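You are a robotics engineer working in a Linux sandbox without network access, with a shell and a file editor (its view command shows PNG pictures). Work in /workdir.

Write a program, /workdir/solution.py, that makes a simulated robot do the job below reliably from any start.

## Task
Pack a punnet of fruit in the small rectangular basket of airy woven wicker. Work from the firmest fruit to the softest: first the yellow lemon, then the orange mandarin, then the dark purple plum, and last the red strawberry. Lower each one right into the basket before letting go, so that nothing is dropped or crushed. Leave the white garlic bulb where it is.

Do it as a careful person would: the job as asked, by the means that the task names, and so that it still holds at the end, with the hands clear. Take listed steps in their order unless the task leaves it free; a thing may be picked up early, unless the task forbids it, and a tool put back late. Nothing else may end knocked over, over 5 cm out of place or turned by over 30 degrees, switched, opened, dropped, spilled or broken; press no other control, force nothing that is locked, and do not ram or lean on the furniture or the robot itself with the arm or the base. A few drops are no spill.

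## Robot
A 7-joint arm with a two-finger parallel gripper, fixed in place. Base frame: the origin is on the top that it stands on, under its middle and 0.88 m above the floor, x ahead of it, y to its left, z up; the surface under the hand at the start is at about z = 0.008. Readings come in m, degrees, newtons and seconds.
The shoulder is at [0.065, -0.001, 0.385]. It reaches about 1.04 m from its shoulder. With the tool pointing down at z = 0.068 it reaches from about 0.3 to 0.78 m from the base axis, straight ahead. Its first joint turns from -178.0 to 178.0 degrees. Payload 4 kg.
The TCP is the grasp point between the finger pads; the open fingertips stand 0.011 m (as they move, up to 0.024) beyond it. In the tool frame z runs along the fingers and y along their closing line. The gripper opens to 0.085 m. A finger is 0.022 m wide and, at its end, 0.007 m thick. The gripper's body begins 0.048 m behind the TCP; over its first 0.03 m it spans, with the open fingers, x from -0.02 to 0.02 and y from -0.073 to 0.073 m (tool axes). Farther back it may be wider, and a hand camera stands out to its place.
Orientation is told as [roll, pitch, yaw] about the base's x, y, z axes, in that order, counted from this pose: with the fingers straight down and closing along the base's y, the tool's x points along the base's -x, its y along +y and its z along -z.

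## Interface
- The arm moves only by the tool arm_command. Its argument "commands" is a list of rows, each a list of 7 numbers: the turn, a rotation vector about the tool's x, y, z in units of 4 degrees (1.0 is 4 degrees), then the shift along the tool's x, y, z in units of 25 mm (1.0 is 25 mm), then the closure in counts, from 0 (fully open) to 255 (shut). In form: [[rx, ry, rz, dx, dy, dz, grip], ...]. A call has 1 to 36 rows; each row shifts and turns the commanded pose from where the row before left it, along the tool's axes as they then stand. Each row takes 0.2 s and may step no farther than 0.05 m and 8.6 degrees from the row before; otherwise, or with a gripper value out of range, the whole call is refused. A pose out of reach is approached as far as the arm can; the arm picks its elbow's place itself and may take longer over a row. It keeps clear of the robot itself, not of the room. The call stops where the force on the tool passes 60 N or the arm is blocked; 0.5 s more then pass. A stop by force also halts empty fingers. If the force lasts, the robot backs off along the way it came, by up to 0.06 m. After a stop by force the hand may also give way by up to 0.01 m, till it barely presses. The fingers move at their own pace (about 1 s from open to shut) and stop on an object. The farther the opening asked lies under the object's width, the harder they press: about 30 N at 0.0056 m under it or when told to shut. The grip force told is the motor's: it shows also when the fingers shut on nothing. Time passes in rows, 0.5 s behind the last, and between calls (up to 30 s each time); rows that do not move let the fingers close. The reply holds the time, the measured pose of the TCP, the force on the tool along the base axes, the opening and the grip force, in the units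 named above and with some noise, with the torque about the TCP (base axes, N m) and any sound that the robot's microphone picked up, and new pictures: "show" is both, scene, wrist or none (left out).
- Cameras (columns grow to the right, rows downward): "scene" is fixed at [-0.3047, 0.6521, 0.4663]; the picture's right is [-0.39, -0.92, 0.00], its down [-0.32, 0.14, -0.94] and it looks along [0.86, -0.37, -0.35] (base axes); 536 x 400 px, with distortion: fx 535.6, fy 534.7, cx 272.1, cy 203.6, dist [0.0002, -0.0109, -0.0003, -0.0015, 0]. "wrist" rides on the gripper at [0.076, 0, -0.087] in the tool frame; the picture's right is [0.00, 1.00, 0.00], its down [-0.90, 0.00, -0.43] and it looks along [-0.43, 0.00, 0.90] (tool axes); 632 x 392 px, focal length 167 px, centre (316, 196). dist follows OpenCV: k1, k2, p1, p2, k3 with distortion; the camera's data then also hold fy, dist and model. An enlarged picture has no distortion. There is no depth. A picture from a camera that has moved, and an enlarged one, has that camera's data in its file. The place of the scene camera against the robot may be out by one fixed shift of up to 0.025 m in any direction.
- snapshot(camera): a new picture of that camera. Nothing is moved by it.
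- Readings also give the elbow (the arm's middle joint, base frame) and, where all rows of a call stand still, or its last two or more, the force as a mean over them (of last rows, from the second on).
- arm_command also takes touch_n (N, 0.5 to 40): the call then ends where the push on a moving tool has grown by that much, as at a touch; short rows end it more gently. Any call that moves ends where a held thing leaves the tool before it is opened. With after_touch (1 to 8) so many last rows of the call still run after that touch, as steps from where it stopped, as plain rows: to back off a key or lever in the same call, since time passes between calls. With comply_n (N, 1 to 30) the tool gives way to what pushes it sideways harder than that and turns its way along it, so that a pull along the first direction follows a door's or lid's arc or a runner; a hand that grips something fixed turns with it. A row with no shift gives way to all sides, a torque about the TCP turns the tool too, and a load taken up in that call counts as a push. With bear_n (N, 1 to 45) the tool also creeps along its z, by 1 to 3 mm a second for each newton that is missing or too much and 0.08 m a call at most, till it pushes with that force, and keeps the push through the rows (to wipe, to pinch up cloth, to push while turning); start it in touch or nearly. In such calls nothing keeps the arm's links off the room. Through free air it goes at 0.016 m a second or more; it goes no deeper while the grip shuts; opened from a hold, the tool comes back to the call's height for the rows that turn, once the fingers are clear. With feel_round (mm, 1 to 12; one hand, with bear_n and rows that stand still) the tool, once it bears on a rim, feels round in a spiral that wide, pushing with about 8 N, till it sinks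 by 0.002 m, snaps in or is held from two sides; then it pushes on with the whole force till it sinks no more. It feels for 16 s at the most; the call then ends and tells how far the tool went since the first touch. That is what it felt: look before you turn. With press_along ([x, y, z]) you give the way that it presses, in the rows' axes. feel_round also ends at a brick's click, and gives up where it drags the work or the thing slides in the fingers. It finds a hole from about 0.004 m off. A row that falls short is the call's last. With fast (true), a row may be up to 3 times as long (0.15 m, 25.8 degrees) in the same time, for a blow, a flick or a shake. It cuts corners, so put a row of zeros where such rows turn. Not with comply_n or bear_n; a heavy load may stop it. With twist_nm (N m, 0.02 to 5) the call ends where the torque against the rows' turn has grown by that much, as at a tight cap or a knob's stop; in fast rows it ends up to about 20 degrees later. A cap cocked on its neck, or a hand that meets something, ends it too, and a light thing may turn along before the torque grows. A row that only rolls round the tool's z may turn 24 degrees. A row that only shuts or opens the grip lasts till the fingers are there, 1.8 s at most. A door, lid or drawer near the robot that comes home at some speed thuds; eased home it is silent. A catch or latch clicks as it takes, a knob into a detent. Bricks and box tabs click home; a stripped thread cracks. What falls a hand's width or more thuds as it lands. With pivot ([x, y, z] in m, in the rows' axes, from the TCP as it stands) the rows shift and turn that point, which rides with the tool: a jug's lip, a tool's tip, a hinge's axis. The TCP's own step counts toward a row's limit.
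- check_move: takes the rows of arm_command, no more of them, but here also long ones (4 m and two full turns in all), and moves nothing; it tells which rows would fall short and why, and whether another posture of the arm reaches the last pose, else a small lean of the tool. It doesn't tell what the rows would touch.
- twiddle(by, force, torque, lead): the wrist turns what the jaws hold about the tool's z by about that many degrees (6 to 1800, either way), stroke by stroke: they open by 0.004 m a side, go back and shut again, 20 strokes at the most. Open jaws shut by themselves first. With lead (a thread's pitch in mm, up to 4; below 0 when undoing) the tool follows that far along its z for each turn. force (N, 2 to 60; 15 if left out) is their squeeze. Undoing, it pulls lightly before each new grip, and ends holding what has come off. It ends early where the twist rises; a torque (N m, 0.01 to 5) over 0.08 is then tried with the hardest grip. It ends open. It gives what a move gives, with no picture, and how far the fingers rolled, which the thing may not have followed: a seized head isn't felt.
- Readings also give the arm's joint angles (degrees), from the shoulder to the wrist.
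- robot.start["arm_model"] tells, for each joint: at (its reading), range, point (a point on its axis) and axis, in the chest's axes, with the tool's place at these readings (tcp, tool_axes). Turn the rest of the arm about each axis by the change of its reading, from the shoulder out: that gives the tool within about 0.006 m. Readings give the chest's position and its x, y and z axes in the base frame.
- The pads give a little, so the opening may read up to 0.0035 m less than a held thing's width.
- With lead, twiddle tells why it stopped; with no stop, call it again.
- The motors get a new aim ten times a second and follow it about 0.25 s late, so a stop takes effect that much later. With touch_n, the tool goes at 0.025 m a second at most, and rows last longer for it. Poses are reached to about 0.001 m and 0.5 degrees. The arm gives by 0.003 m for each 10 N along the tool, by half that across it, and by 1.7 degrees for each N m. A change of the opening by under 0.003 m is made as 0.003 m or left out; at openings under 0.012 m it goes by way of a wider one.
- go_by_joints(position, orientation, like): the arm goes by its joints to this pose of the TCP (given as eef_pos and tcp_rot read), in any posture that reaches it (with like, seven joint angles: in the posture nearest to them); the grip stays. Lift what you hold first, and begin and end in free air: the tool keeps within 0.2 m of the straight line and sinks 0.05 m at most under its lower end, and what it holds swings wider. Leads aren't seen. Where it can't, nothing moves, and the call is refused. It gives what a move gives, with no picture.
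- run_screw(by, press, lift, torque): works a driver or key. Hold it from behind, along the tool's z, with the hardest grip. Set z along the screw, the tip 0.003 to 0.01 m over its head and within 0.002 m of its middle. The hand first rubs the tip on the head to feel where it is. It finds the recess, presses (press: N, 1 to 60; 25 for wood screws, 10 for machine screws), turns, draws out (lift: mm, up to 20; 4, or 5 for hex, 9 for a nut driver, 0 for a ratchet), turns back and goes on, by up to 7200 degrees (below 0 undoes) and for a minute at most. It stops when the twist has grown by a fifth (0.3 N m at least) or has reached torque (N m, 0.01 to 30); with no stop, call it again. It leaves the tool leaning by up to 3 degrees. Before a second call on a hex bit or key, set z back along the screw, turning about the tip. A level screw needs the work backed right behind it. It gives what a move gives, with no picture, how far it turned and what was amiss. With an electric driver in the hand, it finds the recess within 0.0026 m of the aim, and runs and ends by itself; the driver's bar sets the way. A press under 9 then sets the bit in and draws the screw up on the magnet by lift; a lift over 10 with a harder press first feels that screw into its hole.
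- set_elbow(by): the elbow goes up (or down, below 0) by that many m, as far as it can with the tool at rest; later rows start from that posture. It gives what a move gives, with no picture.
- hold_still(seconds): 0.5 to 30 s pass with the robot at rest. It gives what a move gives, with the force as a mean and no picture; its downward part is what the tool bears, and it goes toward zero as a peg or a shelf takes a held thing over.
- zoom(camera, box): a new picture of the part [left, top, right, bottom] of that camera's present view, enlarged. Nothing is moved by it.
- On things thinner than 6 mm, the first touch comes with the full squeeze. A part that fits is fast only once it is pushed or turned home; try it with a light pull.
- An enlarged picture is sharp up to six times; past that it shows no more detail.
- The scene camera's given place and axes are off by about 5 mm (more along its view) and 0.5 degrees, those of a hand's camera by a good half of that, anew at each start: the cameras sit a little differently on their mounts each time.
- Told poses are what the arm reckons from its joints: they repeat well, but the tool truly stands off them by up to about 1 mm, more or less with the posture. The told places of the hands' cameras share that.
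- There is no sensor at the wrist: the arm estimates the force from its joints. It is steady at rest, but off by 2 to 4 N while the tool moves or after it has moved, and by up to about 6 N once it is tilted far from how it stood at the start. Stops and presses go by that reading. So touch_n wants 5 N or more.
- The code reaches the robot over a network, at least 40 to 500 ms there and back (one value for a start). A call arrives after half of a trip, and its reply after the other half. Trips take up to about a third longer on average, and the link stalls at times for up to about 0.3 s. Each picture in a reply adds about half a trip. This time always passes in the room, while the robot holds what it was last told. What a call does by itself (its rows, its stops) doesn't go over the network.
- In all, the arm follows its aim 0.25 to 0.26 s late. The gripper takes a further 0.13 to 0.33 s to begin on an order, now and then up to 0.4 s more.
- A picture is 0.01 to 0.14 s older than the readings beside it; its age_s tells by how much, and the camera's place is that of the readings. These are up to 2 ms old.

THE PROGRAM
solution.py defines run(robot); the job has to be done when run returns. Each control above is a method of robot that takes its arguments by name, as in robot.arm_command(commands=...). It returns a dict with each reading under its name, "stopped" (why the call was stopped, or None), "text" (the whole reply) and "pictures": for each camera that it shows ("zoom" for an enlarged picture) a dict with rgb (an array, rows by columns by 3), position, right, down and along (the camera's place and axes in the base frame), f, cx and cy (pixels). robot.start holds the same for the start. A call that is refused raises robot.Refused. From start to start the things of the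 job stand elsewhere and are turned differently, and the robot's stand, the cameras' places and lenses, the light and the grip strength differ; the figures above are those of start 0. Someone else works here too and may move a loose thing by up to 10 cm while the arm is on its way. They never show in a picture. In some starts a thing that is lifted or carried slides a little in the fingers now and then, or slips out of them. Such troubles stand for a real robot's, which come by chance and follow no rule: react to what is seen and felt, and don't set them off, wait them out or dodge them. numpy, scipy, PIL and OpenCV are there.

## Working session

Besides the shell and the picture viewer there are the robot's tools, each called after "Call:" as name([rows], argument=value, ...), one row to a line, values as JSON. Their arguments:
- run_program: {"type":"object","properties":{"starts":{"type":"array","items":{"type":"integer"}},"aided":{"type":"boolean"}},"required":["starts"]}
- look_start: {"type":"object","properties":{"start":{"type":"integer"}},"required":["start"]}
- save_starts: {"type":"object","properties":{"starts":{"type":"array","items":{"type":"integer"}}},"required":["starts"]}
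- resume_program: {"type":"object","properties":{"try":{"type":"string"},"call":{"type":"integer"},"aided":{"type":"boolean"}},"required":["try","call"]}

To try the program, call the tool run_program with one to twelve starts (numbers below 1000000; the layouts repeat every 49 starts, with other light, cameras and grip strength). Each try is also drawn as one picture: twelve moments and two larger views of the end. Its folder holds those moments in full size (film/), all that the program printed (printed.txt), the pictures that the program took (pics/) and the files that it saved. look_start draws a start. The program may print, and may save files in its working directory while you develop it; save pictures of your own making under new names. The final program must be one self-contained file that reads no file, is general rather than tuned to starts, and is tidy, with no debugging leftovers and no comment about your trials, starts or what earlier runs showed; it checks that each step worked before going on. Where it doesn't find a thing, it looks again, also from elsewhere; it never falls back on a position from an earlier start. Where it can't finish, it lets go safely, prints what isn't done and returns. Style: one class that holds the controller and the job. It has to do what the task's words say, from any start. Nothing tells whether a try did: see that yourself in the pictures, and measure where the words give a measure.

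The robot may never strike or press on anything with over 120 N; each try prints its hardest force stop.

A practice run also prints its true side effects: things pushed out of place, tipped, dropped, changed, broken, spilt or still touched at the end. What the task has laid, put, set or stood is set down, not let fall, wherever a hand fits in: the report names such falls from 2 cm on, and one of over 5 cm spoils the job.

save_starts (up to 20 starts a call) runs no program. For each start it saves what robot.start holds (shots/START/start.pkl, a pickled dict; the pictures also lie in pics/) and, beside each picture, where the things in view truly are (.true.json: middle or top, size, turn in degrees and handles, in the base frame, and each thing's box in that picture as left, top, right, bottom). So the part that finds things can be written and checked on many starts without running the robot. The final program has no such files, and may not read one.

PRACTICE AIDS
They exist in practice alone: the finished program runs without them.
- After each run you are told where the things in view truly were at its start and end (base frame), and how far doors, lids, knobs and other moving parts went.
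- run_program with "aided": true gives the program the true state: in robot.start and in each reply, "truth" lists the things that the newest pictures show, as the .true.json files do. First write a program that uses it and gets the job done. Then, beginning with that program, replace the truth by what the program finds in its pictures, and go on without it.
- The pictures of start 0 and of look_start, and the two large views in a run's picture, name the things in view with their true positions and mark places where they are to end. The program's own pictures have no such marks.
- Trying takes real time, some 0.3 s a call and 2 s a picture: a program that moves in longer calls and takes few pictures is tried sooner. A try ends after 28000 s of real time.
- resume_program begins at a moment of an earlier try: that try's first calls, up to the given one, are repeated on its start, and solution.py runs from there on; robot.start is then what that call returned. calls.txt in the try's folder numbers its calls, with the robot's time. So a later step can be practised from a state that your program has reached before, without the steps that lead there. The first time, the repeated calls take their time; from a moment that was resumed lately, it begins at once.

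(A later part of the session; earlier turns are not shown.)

```bash
cd /workdir; sed -n 1,420p dev/prog.py
```

```text
"""Pack a lemon, a mandarin, a plum and a strawberry into a wicker basket, firmest first.

A pose is a 6-vector: the TCP's place (m), the hand's lean (a level rotation vector, rad)
and its yaw (rad). A basket is (x, y, heading). All places are in the base frame.
"""
from collections import namedtuple
from functools import partial
from itertools import product

import cv2
import numpy as np
from scipy.optimize import least_squares
from scipy.spatial.transform import Rotation

# radii: half length, width and height (m); outline: the ellipsoid that looks most like it (m);
# hues: ranges of its colours (deg), with their least saturation and their chroma in the shade;
# depth: how far the fingertips reach past its middle (m);
# under: how far under its width the jaws are asked to close (m). Much more would crush it; with
# much less the jaws take it for empty air and push through with all their force;
# slot: its place along and across the basket (m), and the hand's turn, roll and pitch there (deg).
Kind = namedtuple("Kind", "radii outline hues saturation chroma depth under slot")
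Body = namedtuple("Body", "centre axes")
Post = namedtuple("Post", "centre radius top")
View = namedtuple("View", "rgb origin axes focal centre covered")

FRUIT = {
    "lemon": Kind(np.array([0.0425, 0.029, 0.028]), np.array([0.0385, 0.0275, 0.027]),
                  [(34, 62)], 0.55, 70, 0.013, 0.007, (-0.072, 0.0, 0, -17, 0)),
    "mandarin": Kind(np.array([0.031, 0.031, 0.023]), np.array([0.0303, 0.0303, 0.0275]),
                     [(10, 31)], 0.6, 50, 0.011, 0.007, (0.064, -0.014, 0, 13, 0)),
    "plum": Kind(np.array([0.0255, 0.024, 0.0265]), np.array([0.0247, 0.0232, 0.0275]),
                 [(255, 355)], 0.35, 5, 0.013, 0.0075, (0.005, 0.020, 14, 0, 6)),
    "strawberry": Kind(np.array([0.0145, 0.013, 0.0135]), np.array([0.0136, 0.0124, 0.0142]),
                       [(-8, 11), (60, 140)], 0.5, 10, 0.009, 0.0053, (-0.006, -0.025, 0, 0, 0)),
}

BASKET_HALF = np.array([0.125, 0.055])
BASKET_CORNER = 0.015
BASKET_WALL = 0.004
BASKET_RIM = 0.070
VESSELS = {"mug": (0.036, 0.108), "glass": (0.022, 0.063)}  # the rim's radius and level

# The fixed kitchen: the counter's middle and half size, the drainboard's level, the back wall,
# the near lower corner of the window frame that stands out from it, and the highest TCP level at
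# which the arm passes under the hood over the corner, with its elbow swung out by so much.
COUNTER, COUNTER_HALF = np.array([0.43, 0.42]), np.array([0.29, 0.40])
BOARD_Z = 0.008
WALL_X = 0.724
WINDOW = np.array([0.698, 0.21, 0.31])
LOW_Z = 0.17
SWING = np.radians(68)

STAGE = np.array([0.27, 0.43, 0.32])
SURVEY = np.array([0.45, 0.37, 0.38, 0.0, 0.0, np.pi])
SURVEY_JOINTS = np.array([77.0, 53.0, 86.0, 67.0, -53.0, 101.0, -8.0])
SURVEY_SHIFTS = [(0.0, 0.0, 0.0), (-0.11, 0.02, -0.03), (0.0, 0.17, -0.08), (-0.1, 0.18, -0.1)]
RESTING = [0.02, 0.02, 0.0003]  # the doubt about the place of a fruit that lies at a known level
MAX_OPENING = 0.085
RELEASE_GAP = 0.0065
DOWN = np.diag([-1.0, 1.0, -1.0])
UP = np.array([0.0, 0.0, 1.0])


class PunnetPacker:
    """The robot's controller and the packing job. A step that goes wrong raises RuntimeError."""

    def __init__(self, robot):
        self.robot = robot
        self.state = robot.start
        self.opening = MAX_OPENING
        self.random = np.random.default_rng(0)

        model = robot.start["arm_model"]
        joints = np.array(model["point"] + [model["tcp"]]) + robot.start["chest position"]
        self.shoulder = joints[1]
        self.upper_arm, self.forearm, self.hand_length = np.linalg.norm(
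            np.diff(joints[[1, 3, 5, 7]], axis=0), axis=1)

        self.basket = None
        self.slot_signs = None
        self.posts = {}
        self.fruit = {}
        self.packed = []
        self.held = None
        self.in_hand = None
        self.shown_in_hand = None
        self.taken_from = None
        self.failed_grasps = []
        self.blocked_descents = 0
        self.retakes = 0
        self.bumps = 0

        self.mount_error = np.zeros(3)
        tool, view = self.axes(self.pose), self.view_of(robot.start["pictures"]["wrist"])
        self.tool_view = view._replace(origin=(view.origin - self.pose[:3]) @ tool,
                                       axes=tool.T @ view.axes)

    # ------------------------------------------------------------------ geometry

    @staticmethod
    def wrap(angle):
        return (angle + np.pi) % (2 * np.pi) - np.pi

    @staticmethod
    def unit(vector):
        return vector / np.maximum(np.linalg.norm(vector, axis=-1, keepdims=True), 1e-12)

    @staticmethod
    def spin(yaw):
        return Rotation.from_rotvec(np.multiply.outer(yaw, UP)).as_matrix()

    def axes(self, pose):
        """The tool's axes, as columns, for one pose or many."""
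        lean = Rotation.from_rotvec(pose[..., 3:] * [1, 1, 0]).as_matrix()
        return lean @ self.spin(pose[..., 5]) @ DOWN

    def pose_of(self, place, axes):
        fingers = axes[..., 2]
        lean = self.unit(np.cross(fingers, UP)) * np.arccos(np.clip(-fingers[..., 2:], -1, 1))
        level = Rotation.from_rotvec(-lean).as_matrix() @ axes @ DOWN
        yaw = np.arctan2(level[..., 1, 0], level[..., 0, 0])
        return np.concatenate([place, lean[..., :2], yaw[..., None]], axis=-1)

    @property
    def pose(self):
        turn = Rotation.from_euler("xyz", self.state["tcp_rot"], degrees=True).as_matrix()
        return self.pose_of(np.array(self.state["eef_pos"]), turn @ DOWN)

    def backed(self, pose, distance):
        """The pose drawn back along the fingers."""
        moved = pose.copy()
        moved[..., :3] -= self.axes(pose)[..., 2] * np.asarray(distance)[..., None]
        return moved

    def raised(self, pose, height):
        """The pose drawn back along the fingers till the TCP is at that height."""
        return self.backed(pose, (pose[..., 2] - height) / self.axes(pose)[..., 2, 2])

    def in_basket_frame(self, points):
        return (points - [*self.basket[:2], 0.0]) @ self.spin(self.basket[2])

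    def from_basket_frame(self, points):
        return points @ self.spin(self.basket[2]).T + [*self.basket[:2], 0.0]

    def inside_basket(self, point):
        return bool(np.all(np.abs(self.in_basket_frame(point)[:2]) < BASKET_HALF))

    # ------------------------------------------------------------------ the arm

    def arm_frame(self, pose):
        """The wrist's place and distance, and the axes out to it, to the left and up."""
        wrist = self.backed(pose, self.hand_length)[..., :3]
        span = np.linalg.norm(wrist - self.shoulder, axis=-1, keepdims=True)
        out = (wrist - self.shoulder) / span
        left = self.unit(np.cross(UP, out))
        return wrist, span, out, left, np.cross(out, left)

    def swing(self):
        """How far the elbow is swung out to the left, about the line from shoulder to wrist."""
        _, _, _, left, up = self.arm_frame(self.pose)
        elbow = np.array(self.state["elbow"]) - self.shoulder
        return np.arctan2(elbow @ left, elbow @ up)

    def elbow_at(self, pose, swing):
        _, span, out, left, up = self.arm_frame(pose)
        along = (span ** 2 + self.upper_arm ** 2 - self.forearm ** 2) / (2 * span)
        aside = np.sqrt(np.maximum(self.upper_arm ** 2 - along ** 2, 0.0))
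        return self.shoulder + along * out + aside * (np.cos(swing) * up + np.sin(swing) * left)

    def last_joint(self, pose, swing=SWING):
        """The angle that the arm's last joint takes at a pose."""
        axes = self.axes(pose)
        forearm = self.arm_frame(pose)[0] - self.elbow_at(pose, swing)
        hinge = np.cross(forearm, axes[..., 2])
        return np.arctan2(np.sum(hinge * axes[..., 0], -1), -np.sum(hinge * axes[..., 1], -1))

    def strain(self, pose):
        """Zero where the arm takes a pose with ease; grows near the ends of its reach and joints."""
        span = self.arm_frame(pose)[1][..., 0]
        joint = self.last_joint(pose)
        too_far = np.maximum(span - (self.upper_arm + self.forearm - 0.014), 0.0)
        too_near = np.maximum(0.28 - span, 0.0)
        twisted = np.maximum(joint - np.radians(150), 0) + np.maximum(-joint - np.radians(160), 0)
        return too_far + too_near + 0.03 * twisted

    def counts(self):
        return int(np.clip(round(255 * (1 - self.opening / MAX_OPENING)), 0, 255))

    def command(self, rows, **options):
        self.state = self.robot.arm_command(commands=np.asarray(rows, float).tolist(), **options)
        if self.held and (self.state["stopped"] or not self.grips()):
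            self.rest()
            self.confirm_hold()

    def rest(self, seconds=0.5):
        self.state = self.robot.hold_still(seconds=seconds)

    @staticmethod
    def line(start, goal, step=0.03):
        """Poses one row apart from start to goal."""
        change = goal - start
        turn = np.linalg.norm(change[3:5]) + abs(change[5])
        count = int(np.ceil(max(np.linalg.norm(change[:3]) / step, turn / np.radians(7.5), 1)))
        return start + np.linspace(0, 1, count + 1)[1:, None] * change

    def follow(self, path, **options):
        """Run along the poses; returns why the arm stopped, or None."""
        for first in range(0, len(path), 30):
            poses = np.vstack([self.pose, path[first:first + 30]])
            axes = self.axes(poses)
            back = axes[:-1].transpose(0, 2, 1)
            turns = Rotation.from_matrix(back @ axes[1:]).as_rotvec(degrees=True) / 4
            shifts = np.einsum("nij,nj->ni", back, np.diff(poses[:, :3], axis=0)) / 0.025
            if np.linalg.norm(turns[0]) > 2.1 or np.linalg.norm(shifts[0]) > 1.95:
                return "it fell short"
            grip = np.full((len(turns), 1), self.counts())
            self.command(np.hstack([turns, shifts, grip]), **options)
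            if self.state["stopped"]:
                return self.state["stopped"]
        return None

    def off_by(self, goal):
        """The way from the present pose to the goal, turning the short way round."""
        change = goal - self.pose
        change[5] = self.wrap(change[5])
        return change

    def way_to(self, goal, step=0.03):
        return self.line(self.pose, self.pose + self.off_by(goal), step)

    def glide(self, path):
        """Run along poses in free air; if something is in the way, back off from it."""
        trail = np.vstack([self.pose, path])
        stopped = self.follow(path)
        if stopped:
            self.bumps += 1
            gaps = [np.linalg.norm(self.off_by(pose) * [1, 1, 1, 0.3, 0.3, 0.1]) for pose in trail]
            self.follow(self.way_to(trail[max(np.argmin(gaps) - 2, 0)], 0.015))
            raise RuntimeError(f"the arm was stopped: {stopped}")

    def arrive(self, goal):
        """Go straight to a pose in free air, and make sure of it."""
        for _ in range(3):
            change = self.off_by(goal)
            if np.linalg.norm(change[:3]) < 0.0015 and np.linalg.norm(change[3:]) < 0.012:
                return
            self.glide(self.way_to(goal))
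        if np.linalg.norm(self.off_by(goal)[:3]) > 0.005:
            raise RuntimeError("a pose was out of reach")

    def feel_down(self, goal, step):
        """Go gently to a pose; False if something is in the way."""
        for _ in range(4):
            before = np.array(self.state["force"])
            if not self.follow(self.way_to(goal, step), touch_n=6.0):
                return True
            left = np.linalg.norm(self.off_by(goal)[:3])
            if left < 0.002:
                return True
            if np.linalg.norm(self.state["force"] - before) > 3.5:
                return False
        return False

    def keep_elbow_out(self):
        """Restore the elbow's swing, here or else in mid counter, where it has more room."""
        for place in (None, SURVEY[:2]):
            if abs(self.swing() - SWING) < np.radians(9):
                return
            if place is not None:
                self.travel(np.r_[place, self.pose[2], 0.0, 0.0, self.pose[5]])
            rise = self.elbow_at(self.pose, SWING)[2] - self.elbow_at(self.pose, self.swing())[2]
            if abs(rise) > 0.015:
                self.state = self.robot.set_elbow(by=float(rise))

    def travel(self, goal):
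        """Cross the counter: over what stands on it, under the hood, turning away from the wall."""
        start, goal = self.pose, goal.copy()
        joint_now = np.radians(self.state["joint angles"][6])
        joint_turn = self.last_joint(goal) - joint_now
        goal[5] = start[5] + joint_turn - self.wrap(joint_turn - (goal[5] - start[5]))

        paths = [self.path_over(start, goal, self.travel_height() + extra, WALL_X - off_wall)
                 for extra in (0.0, VESSELS["mug"][1] - BASKET_RIM) for off_wall in (0.0, 0.13)]
        self.glide(next(filter(self.is_free, paths), paths[-1]))
        self.arrive(goal)

    def path_over(self, start, goal, level, farthest):
        stops = [start]
        for end in (start, goal):
            over = self.raised(end, max(min(end[2], LOW_Z), level))
            over[0] = min(over[0], farthest)
            stops.append(over)
        stops.append(goal)
        return np.vstack([self.line(a, b) for a, b in zip(stops, stops[1:])
                          if np.abs(a - b).max() > 0.002] or [goal])

    def is_free(self, path):
        room = self.room_clearance(self.placed_points(path, self.hand_and_load()))
        return room.min() > min(0.015, room[0] - 0.002, room[-1] - 0.002)

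    def travel_height(self):
        """The TCP level at which the fingers and their load pass over the basket and the fruit."""
        hang = 0.025
        if self.held:
            hang = max(hang, self.in_hand.centre[2] + FRUIT[self.held].radii[1] + 0.004)
        return BASKET_RIM + 0.018 + hang

    def take_posture(self):
        """Leave the hood behind, then go to the survey pose with the elbow swung out to the left."""
        away = self.pose
        away[5] += (np.arctan2(STAGE[1], STAGE[0]) - np.arctan2(away[1], away[0])
                    - 0.5 * np.radians(self.state["joint angles"][6]))
        away[:3] = STAGE
        self.arrive(away)
        like = SURVEY_JOINTS.copy()
        if self.state["joint angles"][1] < 0:
            like[:3] = like[0] - 180, -like[1], like[2] - 180
        angles = Rotation.from_matrix(self.axes(SURVEY) @ DOWN).as_euler("xyz", degrees=True)
        self.state = self.robot.go_by_joints(
            position=SURVEY[:3].tolist(), orientation=angles.tolist(), like=like.tolist())
        if self.state["stopped"] or self.swing() < SWING / 2:
            raise RuntimeError("the elbow did not swing out")

    # ------------------------------------------------------------------ the gripper

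    @staticmethod
    def tip_reach(opening):
        """How far the fingertips stand beyond the TCP."""
        return np.sqrt(0.0572 ** 2 - (opening / 2 - 0.005) ** 2) - 0.032

    def set_opening(self, opening):
        """Drive the fingers to an opening and wait till they are there or rest on something."""
        self.opening = float(np.clip(opening, 0.0, MAX_OPENING))
        self.state = self.robot.arm_command(commands=[[0, 0, 0, 0, 0, 0, self.counts()]])
        for _ in range(4):
            width = self.state["grip_width"]
            if abs(width - self.opening) < 0.001 and self.state["grasp_force"] < 1.0:
                return
            self.rest()
            if abs(self.state["grip_width"] - width) < 0.0003:
                return

    def grips(self):
        return self.state["grasp_force"] > 1.5

    def squeeze(self, name, width):
        """Close on a fruit in one go, since each further closing would add to the dent."""
        self.set_opening(width - FRUIT[name].under)
        self.rest()
        return self.grips()

    def confirm_hold(self):
        """Make sure that the fruit is still in the hand; if not, let it come to rest."""
        if not self.grips():
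            name, self.held, self.retakes = self.held, None, 3
            self.rest(1.5)
            raise RuntimeError(f"the {name} slipped out of the fingers")

    # ------------------------------------------------------------------ clearances

    def hand_points(self, opening):
        """Points on the hand's skin, in the tool frame."""
        half, tip = opening / 2, self.tip_reach(opening)
        # Along a finger's back: out from the pad, up from the tip, half its width.
        edge = np.array([(0, 0, 11), (7, 0, 11), (12.5, 5, 9), (14.5, 35, 9), (15.6, 39, 11),
                         (21, 42, 13.5), (28, 45, 13.5), (32, 51, 13.5), (32, 57, 13.5),
                         (max(36, 66.5 - 1000 * half), 98, 13.5)]) / 1000
        run = np.r_[0, np.cumsum(np.linalg.norm(np.diff(edge[:, :2], axis=0), axis=1))]
        marks = np.union1d(run, np.arange(0.0, run[-1], 0.007))
        finger = [[np.interp(mark, run, column) for column in edge.T] for mark in marks]
        finger += [(0.007, up, 0.011) for up in (0.01, 0.02, 0.03)]
        finger += [(0.008, up, 0.018) for up in (0.043, 0.055, 0.07)]
        points = [(x * wide, y * (half + out), tip - up)
                  for out, up, wide in finger for x in (-1, 1) for y in (-1, 1)]
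        for x_range, wide, z_range in (((-0.055, -0.03), 0.02, (-0.075, -0.12)),
                                       ((0.06, 0.097), 0.018, (-0.075, -0.11)),
                                       ((0.03, 0.077), 0.047, (-0.14, -0.165))):
            points += [(x, y, z) for x in x_range for y in (-wide, wide) for z in z_range]
        points += [(0.046 * np.cos(a), 0.046 * np.sin(a), z)
                   for a in np.arange(8) * np.pi / 4 for z in (-0.1, -0.2, -0.31)]
        return np.array(points)

    @staticmethod
    def skin(name, body, count=100):
        """Points spread evenly over a fruit."""
        index = np.arange(count) + 0.5
        z, angle = 1 - 2 * index / count, 2.39996 * index
        ball = np.column_stack([np.sqrt(1 - z * z) * np.cos(angle),
                                np.sqrt(1 - z * z) * np.sin(angle), z])
        return body.centre + (ball * FRUIT[name].radii) @ body.axes.T

    def hand_and_load(self):
        points = self.hand_points(self.opening)
        return np.vstack([points, self.skin(self.held, self.in_hand)]) if self.held else points

    def placed_points(self, poses, points, sweep=(0.0,)):
        """Tool-frame points at each pose, and on the way in along the fingers."""
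        swept = np.vstack([points - back * UP for back in sweep])
        return swept @ self.axes(poses).transpose(0, 2, 1) + poses[:, None, :3]

    @staticmethod
    def prism_distance(outside, above):
        """Signed distance from an upright prism, given those from its outline and its top."""
        return np.where((outside > 0) & (above > 0), np.hypot(outside, above),
                        np.maximum(outside, above))

    def outline_distance(self, points):
        """Signed level distance from the basket's outline, positive outside."""
        over = np.abs(self.in_basket_frame(points)[..., :2]) - (BASKET_HALF - BASKET_CORNER)
        along, across = over[..., 0], over[..., 1]
        return self.prism_distance(along, across) - BASKET_CORNER

    def basket_clearance(self, points, inside):
        outline = self.outline_distance(points)
        level = -outline - BASKET_WALL if inside else outline
        return self.prism_distance(level, points[..., 2] - BASKET_RIM).min(-1)

    def room_clearance(self, points):
        distance = np.minimum(WALL_X - points[..., 0], np.max(WINDOW - points, axis=-1))
        for post in self.posts.values():
```

```bash
cd /workdir; sed -n 420,840p dev/prog.py
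```

```text
        for post in self.posts.values():
            level = np.linalg.norm(points[..., :2] - post.centre, axis=-1) - post.radius
            distance = np.minimum(distance, self.prism_distance(level, points[..., 2] - post.top))
        return distance.min(-1)

    def fruit_clearance(self, points, but):
        least = np.full(len(points), 0.1)
        for name, body in self.fruit.items():
            if name != but and np.linalg.norm(points[:, 0] - body.centre, axis=1).min() < 0.2:
                radii = FRUIT[name].radii + 0.0005
                scaled = (points - body.centre) @ (body.axes / radii)
                size = np.linalg.norm(scaled, axis=-1)
                distance = size * (size - 1) / np.linalg.norm(scaled / radii, axis=-1)
                least = np.minimum(least, distance.min(-1))
        return least

    @staticmethod
    def soft_least(values, softness=0.0015):
        return -softness * np.logaddexp.reduce(-np.array(values) / softness, axis=0)

    # ------------------------------------------------------------------ planning

    @staticmethod
    def half_height(name, axes):
        return np.linalg.norm(axes[..., 2, :] * FRUIT[name].radii, axis=-1)

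    @staticmethod
    def width_along(name, body, direction):
        return 2 * np.linalg.norm(direction @ body.axes * FRUIT[name].radii, axis=-1)

    def grasp_poses(self, name, choices):
        """The hand round a fruit, for each choice of lean, yaw and shift along the tool's x and y."""
        kind = FRUIT[name]
        poses = np.hstack([np.tile(self.fruit[name].centre, (len(choices), 1)), choices[:, :3]])
        poses[:, :3] += np.einsum("nij,nj->ni", self.axes(poses)[..., :2], choices[:, 3:])
        return self.backed(poses, self.tip_reach(2 * kind.radii[1]) - kind.depth)

    def release_pitch(self, name):
        """How far the hand will lean about its closing line when it sets this fruit down."""
        kind = FRUIT[name]
        width = 2 * kind.radii[1]
        in_hand = Body((self.tip_reach(width) - kind.depth) * UP, DOWN)
        release, _ = self.plan_release(name, in_hand, width, self.plan_basket_view()[5])
        return release[3:5] @ self.spin(release[5])[:2, 1]

    def judge_grasps(self, name, pitch, gap, choices):
        """The cost, the clearance and the pose of each choice, with the jaws that much too wide."""
        body, poses = self.fruit[name], self.grasp_poses(name, choices)
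        above, inside = self.raised(poses, self.hover_height(name)), self.inside_basket(body.centre)
        hand = self.hand_points(2 * FRUIT[name].radii[1] + gap)
        points = self.placed_points(poses, hand, (0.0, 0.015, 0.04))
        ground = body.centre[2] - self.half_height(name, body.axes)
        room = np.minimum(self.room_clearance(points),
                          self.room_clearance(self.placed_points(above, hand)))
        clear = self.soft_least([
            np.full(len(poses), 0.014), self.fruit_clearance(points, name),
            self.basket_clearance(points, inside), 3 * (room - 0.008),
            0.006 + 3 * (points[..., 2].min(-1) - ground - 0.002)])

        sight = self.placed_points(poses, np.linspace(self.tool_view.origin, 0.01 * UP, 20))
        hidden = 0.0 if inside else np.maximum(0.01 - self.basket_clearance(sight, False), 0.0)
        tilt = np.linalg.norm(poses[:, 3:5] - pitch * self.spin(poses[:, 5])[:, :2, 1], axis=1)
        wrist_turn = np.abs(self.last_joint(poses) - np.radians(self.state["joint angles"][6]))
        closing = self.axes(poses)[..., 1]
        skew = np.abs(closing @ body.axes[:, 0])
        cost = (6 * np.maximum(0.002 - clear, 0.0) - clear - 0.6 * gap + 2 * hidden
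                + 3 * (self.strain(poses) + self.strain(above)) + 0.0006 * wrist_turn
                + 0.012 * tilt + 0.02 * np.abs(closing[:, 2]) + np.abs(choices[:, 3:]).sum(1))
        if name == "lemon":
            cost += 0.03 * skew + 0.5 * np.maximum(skew - 0.3, 0.0)
        if name == "plum":
            cost += 0.03 * skew + 0.02 * tilt
        for pose in self.failed_grasps:
            cost += 0.02 * np.cos(poses[:, 5] - pose[5]) ** 8
        return cost, clear, poses

    def plan_grasp(self, name, pitch):
        """The pose to take a fruit from, best at that pitch, its clearance and the jaws' opening."""
        body = self.fruit[name]
        outward = np.arctan2(*(body.centre - self.shoulder)[1::-1])
        leans = [(size * np.sin(outward + way), -size * np.cos(outward + way))
                 for size, way in [(np.radians(size), 0.0) for size in range(0, 46, 3)]
                 + [(0.25, way) for way in np.arange(1, 8) * np.pi / 4]]
        if name == "lemon":
            length = np.arctan2(body.axes[1, 0], body.axes[0, 0])
            yaws = length + np.radians([-16, -8, 0, 8, 16, 164, 172, 180, 188, 196])
        else:
            yaws = self.pose[5] + np.radians(np.arange(0, 360, 10))
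        choices = np.array([(*lean, yaw, 0.0, 0.0)
                            for yaw in yaws for lean in [*leans, pitch * self.spin(yaw)[:2, 1]]])

        options = []
        for gap in (0.014, 0.007):
            judge = partial(self.judge_grasps, name, pitch, gap)
            verdict = judge(choices)
            best = np.argmin(verdict[0])
            option = [part[best] for part in verdict]
            if option[1] < 0.002:
                span = np.array([0.8, 0.8, np.inf, 0.004, 0.4 * gap])
                option = self.search(judge, choices[best], np.minimum(span / 2, 0.2), span)
            options.append((*option, gap))
        _, clear, pose, gap = min(options, key=lambda option: option[0])
        if self.strain(pose) > 0.012:
            raise LookupError(f"the {name} is out of reach")
        return pose, clear, self.width_along(name, body, self.axes(pose)[:, 1]) + gap

    def hover_height(self, name):
        return max(self.fruit[name].centre[2] + 0.1, BASKET_RIM + 0.05)

    def plan_basket_view(self, turn=np.pi / 2):
        """A pose, turned so from the basket's heading, that brings the camera over its middle."""
        poses, cost = [], []
        for yaw in self.basket[2] + turn + np.array([-np.pi, 0.0]):
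            ahead, left = self.spin(yaw).T[:2, :2]
            for shift, aside, lean in product(np.arange(0.075, -0.06, -0.015), (0, -0.03, 0.03), (0, 0.2)):
                poses.append([*(self.basket[:2] + shift * ahead + aside * left), 0.155, *-lean * left, yaw])
                cost.append(0.05 * (abs(aside) - shift) + 0.002 * lean - 0.003 * ahead.sum())
        poses = np.array(poses)
        room = self.room_clearance(self.placed_points(poses, self.hand_and_load()))
        return poses[np.argmin(cost + 0.3 * self.strain(poses) - np.minimum(room, 0.025))]

    def slot_for(self, name):
        """The fruit's usual place in the basket, with the plum's side towards the wall."""
        along, across, turn, roll, pitch = FRUIT[name].slot
        end, side = self.slot_signs
        return np.array([end * along, side * across,
                         *np.radians([end * side * turn, end * roll, side * pitch])])

    def release_poses(self, name, in_hand, choices, flip):
        """The hand's poses that stand a held fruit on the basket's floor at these choices."""
        along, across, turn, roll, pitch = choices.T
        tilt = Rotation.from_euler("xyz", np.column_stack([roll, pitch, turn - np.pi / 2]))
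        axes = self.spin(self.basket[2]) @ tilt.as_matrix() @ self.spin(flip) @ DOWN
        fruit_axes = axes @ in_hand.axes
        height = BASKET_WALL + self.half_height(name, fruit_axes)
        centres = self.from_basket_frame(np.column_stack([along, across, height]))
        return self.pose_of(centres - axes @ in_hand.centre, axes), fruit_axes

    def plan_release(self, name, in_hand, width, yaw):
        """The pose, facing about that way, that sets a fruit down with most room, and that room."""
        slot = self.slot_for(name)
        flip = np.pi * (np.cos(yaw - self.basket[2] + np.pi / 2) < 0)
        hand, load = self.hand_points(width + RELEASE_GAP), self.skin(name, in_hand)

        def judge(choices):
            poses, fruit_axes = self.release_poses(name, in_hand, choices, flip)
            fingers = self.placed_points(poses, hand, (0.0, 0.012, 0.03))
            fruit = self.placed_points(poses, load, (0.0, 0.015, 0.035))
            clear = self.soft_least([
                self.basket_clearance(fingers, True), self.fruit_clearance(fingers, name),
                self.basket_clearance(fruit, True) + 0.002, self.fruit_clearance(fruit, name) + 0.002,
                self.room_clearance(fingers) - 0.005,
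                0.008 + 3 * (fingers[..., 2].min(-1) - BASKET_WALL - 0.003)], 0.0008)
            stray = np.linalg.norm(choices[:, :2] - slot[:2], axis=1)
            cost = (np.logaddexp(0, (0.007 - clear) / 0.001) * 0.001
                    + 0.6 * np.minimum(stray, 0.008) * (name != "strawberry") + 0.03 * stray
                    + 0.002 * np.linalg.norm(choices[:, 2:] - slot[2:], axis=1)
                    + 0.012 * (1 - fruit_axes[:, 2, 2]) + self.strain(poses))
            return cost, clear, poses

        span = np.array([0.09, 0.035, 1.2, 0.35, 0.4])
        results = [self.search(judge, slot, 0.2 * span, span)]
        if results[0][1] < 0.003:
            seeds = self.random.uniform(-span, span, (1500, 5)) * [1, 1, 1, 0.7, 0.5]
            costs = np.concatenate([judge(part)[0] for part in np.split(seeds, 6)])
            results += [self.search(judge, seeds[index], 0.15 * span, span)
                        for index in np.argsort(costs)[:4]]
        _, clear, pose = min(results, key=lambda result: result[0])
        return pose, clear

    def search(self, judge, mean, spread, span):
        """Cross-entropy search for the cheapest choice within the span."""
        best = mean
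        for _ in range(14):
            choices = np.clip(mean + spread * self.random.standard_normal((90, len(mean))), -span, span)
            choices[0] = best
            verdict = judge(choices)
            order = np.argsort(verdict[0])
            best, elite = choices[order[0]], choices[order[:12]]
            mean, spread = elite.mean(0), 0.5 * spread + 0.5 * elite.std(0)
        return [part[order[0]] for part in verdict]

    # ------------------------------------------------------------------ pictures

    @staticmethod
    def corners(half):
        return np.array([(x, y, z) for x in (-1, 1) for y in (-1, 1) for z in (-1, 1)]) * half

    @staticmethod
    def project(view, points):
        """The pixels at which points show."""
        seen = (points - view.origin) @ view.axes
        return view.focal * seen[..., :2] / np.maximum(seen[..., 2:], 0.005) + view.centre

    @staticmethod
    def sample(image, pixels):
        """An image's values at these pixels; not a number outside it."""
        spots = pixels.reshape(-1, pixels.shape[-2], 2).astype(np.float32)
        values = cv2.remap(image, spots, None, cv2.INTER_LINEAR, borderValue=(np.nan,) * 4)
        return values.reshape(pixels.shape[:-1] + image.shape[2:])

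    def photograph(self, points=None):
        """A picture from the hand's camera, enlarged to frame the points if any are given."""
        if points is None:
            return self.view_of(self.robot.snapshot(camera="wrist")["pictures"]["wrist"])
        wide, tool = self.tool_view, self.axes(self.pose)
        pixels = self.project(wide, (points - self.pose[:3]) @ tool)
        frame = np.array(wide.rgb.shape[1::-1])
        low = np.clip(pixels.min(0), 0, frame - 40)
        box = np.r_[low, np.clip(pixels.max(0), low + 40, frame)].astype(int).tolist()
        return self.view_of(self.robot.zoom(camera="wrist", box=box)["pictures"]["zoom"])

    def view_of(self, picture):
        """A picture with its camera's data, and which of its pixels the hand covers."""
        tool = self.axes(self.pose)
        view = View(picture["rgb"].astype(np.float32),
                    picture["position"] + tool @ self.mount_error,
                    np.column_stack([picture["right"], picture["down"], picture["along"]]),
                    picture["f"], np.array([picture["cx"], picture["cy"]]) - 0.5,
                    np.zeros(picture["rgb"].shape[:2], np.uint8))
        hand = self.hand_points(self.state["grip_width"])
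        hand = hand[(np.abs(hand[:, 0]) < 0.02) & (hand[:, 2] > -0.09)]
        palm = self.corners([0.02, 0.07, 0.025]) - [0.0, 0.0, 0.072]
        for side in (-1, 1):
            finger = hand[side * hand[:, 1] > 0]
            pad = finger[:, 2] > finger[:, 2].max() - 0.044
            knuckle = finger[:, 2] < finger[:, 2].max() - 0.036
            for part in (finger[pad], finger[knuckle], palm):
                self.cover(view, self.pose[:3] + part @ tool.T)
        return view

    def cover(self, view, points):
        """Mark the part of a picture that a convex thing covers."""
        pixels = np.clip(self.project(view, points), -5000, 5000).astype(np.int32)
        hull = cv2.convexHull(pixels)
        cv2.fillConvexPoly(view.covered, hull, 1)
        cv2.polylines(view.covered, [hull], True, 1, max(int(0.02 * view.focal), 1))

    def without_load(self, view):
        if self.held:
            self.cover(view, self.skin(self.held, self.held_body()))
        return view

    @staticmethod
    def uncovered(view, image):
        return np.where(view.covered, np.nan, image).astype(np.float32)

    @staticmethod
    def blur(image, sigma):
        return cv2.GaussianBlur(image, (0, 0), sigma)

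    @staticmethod
    def level_grid(middle, half, step, level, heading=0.0):
        """Points on a level plane, in rows and columns round the middle."""
        along, across = np.meshgrid(*[np.arange(-round(size / step), round(size / step) + 1) * step
                                      for size in half], indexing="ij")
        cos, sin = np.cos(heading), np.sin(heading)
        return np.stack([middle[0] + cos * along - sin * across,
                         middle[1] + sin * along + cos * across, np.full(along.shape, level)], -1)

    def calibrate(self):
        """Find how the camera truly sits on the hand, from the edges of the open finger pads."""
        half, tip = self.state["grip_width"] / 2, self.tip_reach(self.state["grip_width"])
        ends = [(x, y, tip) for x in np.linspace(-0.007, 0.007, 10) for y in (-half, half)]
        sides = [(-0.011, y, tip - up) for up in np.linspace(0.006, 0.023, 10) for y in (-half, half)]
        tool = self.axes(self.pose)
        points = self.pose[:3] + np.array(ends + sides) @ tool.T
        outward = np.repeat([tool[:, 2], -tool[:, 0]], 20, axis=0)
        view = self.photograph(np.vstack([points + corner for corner in self.corners(0.012)]))
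        best = np.zeros(3)
        for step, reach in ((0.0012, 12), (0.0004, 4), (0.0001, 5)):
            light = np.sqrt(self.blur(view.rgb.mean(2), max(5 * step * view.focal, 1.0)) + 10)
            steps = np.arange(-reach, reach + 1) * step
            errors = best + np.stack(np.meshgrid(steps, steps, steps), -1).reshape(-1, 3)
            shifted = points - (errors @ tool.T)[:, None]
            outside, inside = (self.sample(light, self.project(view, shifted + way * outward))
                               for way in (max(step, 0.0004), -max(step, 0.0004)))
            contrast = np.nan_to_num(outside - inside).reshape(len(errors), 2, 10, 2).mean(2)
            score = np.sqrt(np.maximum(contrast, 0)).mean((1, 2))
            best = errors[np.argmax(score)]
        sharp = contrast[np.argmax(score)].min() > 1.5
        if sharp:
            self.mount_error += best
        return sharp

    # ------------------------------------------------------------------ finding the fruit

    def colour_map(self, view, name):
        """From zero to one, how much each pixel has the fruit's colour."""
        kind = FRUIT[name]
        hue, saturation, value = cv2.split(cv2.cvtColor(self.blur(view.rgb, 1.0), cv2.COLOR_RGB2HSV))
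        match = np.any([(hue - first) % 360 < last - first for first, last in kind.hues], axis=0)
        return (match & (saturation > kind.saturation)) * np.minimum(saturation * value / kind.chroma, 1)

    def spot_fruit(self, view, name, middle, half, level):
        """Where a patch of the fruit's colour and size lies within the area, and how well it fits."""
        radii = FRUIT[name].radii
        step = radii[1] / 10
        grid = self.level_grid(middle, np.ones(2) * half + 2 * radii[0], step, level + radii[2])
        colour = self.sample(self.uncovered(view, self.colour_map(view, name)), self.project(view, grid))
        seen = np.isfinite(colour).astype(np.float32)
        colour = np.nan_to_num(colour)
        distance = np.hypot(*np.mgrid[-30:31, -30:31]) * step
        shares = []
        for zone in (distance < radii[1], np.abs(distance - 1.75 * radii[0]) < 0.25 * radii[0]):
            zone = zone.astype(np.float32) / zone.sum()
            visible = cv2.filter2D(seen, -1, zone, borderType=cv2.BORDER_CONSTANT)
            shares.append(cv2.filter2D(colour, -1, zone, borderType=cv2.BORDER_CONSTANT)
                          / np.maximum(visible, 0.75))
        score = self.blur(shares[0] - 2 * shares[1], 2.0)
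        score[np.any(np.abs(grid[..., :2] - middle[:2]) > half, axis=-1)] = 0
        best = np.unravel_index(np.argmax(score), score.shape)
        return grid[best], score[best]

    @staticmethod
    def miss(name, body, origins, rays):
        """How far sight lines pass outside a fruit's skin."""
        shrink = body.axes / FRUIT[name].outline
        start, way = (origins - body.centre) @ shrink, rays @ shrink
        nearest = start - way * (np.sum(start * way, -1) / np.sum(way * way, -1))[:, None]
        size = np.linalg.norm(nearest, axis=-1)
        return (size - 1) * size / np.linalg.norm(nearest / FRUIT[name].outline, axis=-1)

    def trace_fruit(self, view, name, body, reach):
        """Sight lines along the fruit's edge, sought within reach of its expected outline."""
        stretch = body.axes * FRUIT[name].outline
        eye = np.linalg.solve(stretch, view.origin - body.centre)
        first = self.unit(np.cross(eye, [0.3, 0.8, 0.1]))
        angles = np.linspace(0, 2 * np.pi, 72, endpoint=False)[:, None]
        ring = np.cos(angles) * first + np.sin(angles) * np.cross(self.unit(eye), first)
        ring = eye / (eye @ eye) + np.sqrt(1 - 1 / (eye @ eye)) * ring
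        outward = self.unit(ring @ np.linalg.inv(stretch))
        offsets = np.linspace(-reach, reach, 41)
        points = (body.centre + ring @ stretch.T)[:, None] + offsets[:, None] * outward[:, None]

        pixel = np.linalg.norm(view.origin - body.centre) / view.focal
        root = np.sqrt(self.blur(view.rgb, max(0.7, reach / 15 / pixel)) + 4)
        vivid = self.uncovered(view, root.max(2) - 2 * root.min(2))
        span = max(pixel, 0.0005, reach / 10) * outward[:, None]
        edges = (self.sample(vivid, self.project(view, points - span))
                 - self.sample(vivid, self.project(view, points + span)))
        clear = np.isfinite(edges[:, 12:29]).all(1)
        edges = np.nan_to_num(edges)
        peaks = np.argmax(edges * (1 - 0.5 * (offsets / reach) ** 2), axis=1)
        lines = np.arange(len(points))
        weights = np.clip(edges[lines, peaks] / 2.0, 0, 1) * clear * (peaks % 40 > 0)
        return np.column_stack([np.tile(view.origin, (len(lines), 1)),
                                self.unit(points[lines, peaks] - view.origin), weights])

    def fit_fruit(self, view, name, guess, doubt, earlier=()):
        """The fruit's place and turn from its outlines, given a guess and its doubt along each axis."""
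        def body_at(change):
            return Body(guess.centre + change[:3], self.spin(change[3]) @ guess.axes)

        def errors(change, lines):
            misses = self.miss(name, body_at(change), lines[:, :3], lines[:, 3:6]) / 0.001
            soft = misses / (1 + misses ** 2) ** 0.25
            return np.r_[0.5 * lines[:, 6] * soft, change[:3] / doubt, 0.1 * change[3]]

        change = np.zeros(4)
        for reach in (0.008, 0.005, 0.003):
            outline = self.trace_fruit(view, name, body_at(change), reach)
            change = least_squares(errors, change, x_scale=[0.001, 0.001, 0.001, 0.2],
                                   args=(np.vstack([outline, *earlier]),), max_nfev=20).x
        misses = self.miss(name, body_at(change), outline[:, :3], outline[:, 3:6])
        return body_at(change), outline, np.mean(outline[:, 6] / (1 + (misses / 0.002) ** 4))

    def find_fruit(self, view, name, middle, half, level=BOARD_Z):
        """The fruit lying at that level within an area of a picture, or None."""
        centre, colour = self.spot_fruit(view, name, middle, half, level)
        if colour < 0.2:
            return None
        fits = [self.fit_fruit(view, name, Body(centre, self.spin(heading)), RESTING)
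                for heading in np.radians([0, 60, 120])]
        body, _, sharpness = max(fits, key=lambda fit: fit[2])
        return body if sharpness > 0.45 and colour * sharpness > 0.22 else None

    def notice_fruit(self, view, names, middle, half, level=BOARD_Z):
        """Update those of these fruits that show in an area, and tell which ones do."""
        view, seen = view._replace(covered=view.covered.copy()), []
        for name in names:
            body = self.find_fruit(view, name, middle, half, level)
            if body is not None:
                self.fruit[name] = body
                self.cover(view, self.skin(name, body))
                seen.append(name)
        return seen

    def look_at_fruit(self, name, outlines):
        """Measure a fruit anew, adding to its outlines; returns how far it has moved."""
        old, reach = self.fruit[name], FRUIT[name].radii[0] + 0.02
        level = old.centre[2] - FRUIT[name].radii[2]
        view = self.photograph(old.centre + self.corners(reach))
        body = self.find_fruit(view, name, old.centre, reach, level)
        if body is None:
            del self.fruit[name]
            raise RuntimeError(f"the {name} is not where it was")
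        moved = np.linalg.norm(body.centre - old.centre)
        if moved > 0.005:
            outlines.clear()
        fitted, outline, _ = self.fit_fruit(view, name, body, [0.02, 0.02, 0.01], outlines)
        if not outlines or abs(fitted.centre[2] - body.centre[2]) < 0.0055:
            fitted, outline, _ = self.fit_fruit(view, name, body, RESTING, outlines)
        self.fruit[name] = fitted
        outlines.append(outline)
        return moved

    def measured_width(self, name, outline):
        """A fruit's width between the pads, from its outline as seen from here."""
        kind, centre = FRUIT[name], self.fruit[name].centre
        sharp = outline[:, 6] >= min(0.5, np.quantile(outline[:, 6], 0.7))
        starts, rays = np.hsplit(outline[sharp, :6], 2)
        edge = starts + rays * np.sum((centre - starts) * rays, 1, keepdims=True)
        across = np.sort(edge @ self.axes(self.pose)[:, 1])
        width = across[-2] - across[1] + 2 * (kind.radii[1] - kind.outline[1])
        return np.clip(width, 2 * kind.radii[1], 2 * kind.radii.max())

    def see_hold(self):
        """Where the held fruit shows, in the tool frame; None if it doesn't."""
        guess = self.held_body()
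        view = self.photograph(guess.centre + self.corners(FRUIT[self.held].radii[0] + 0.012))
```

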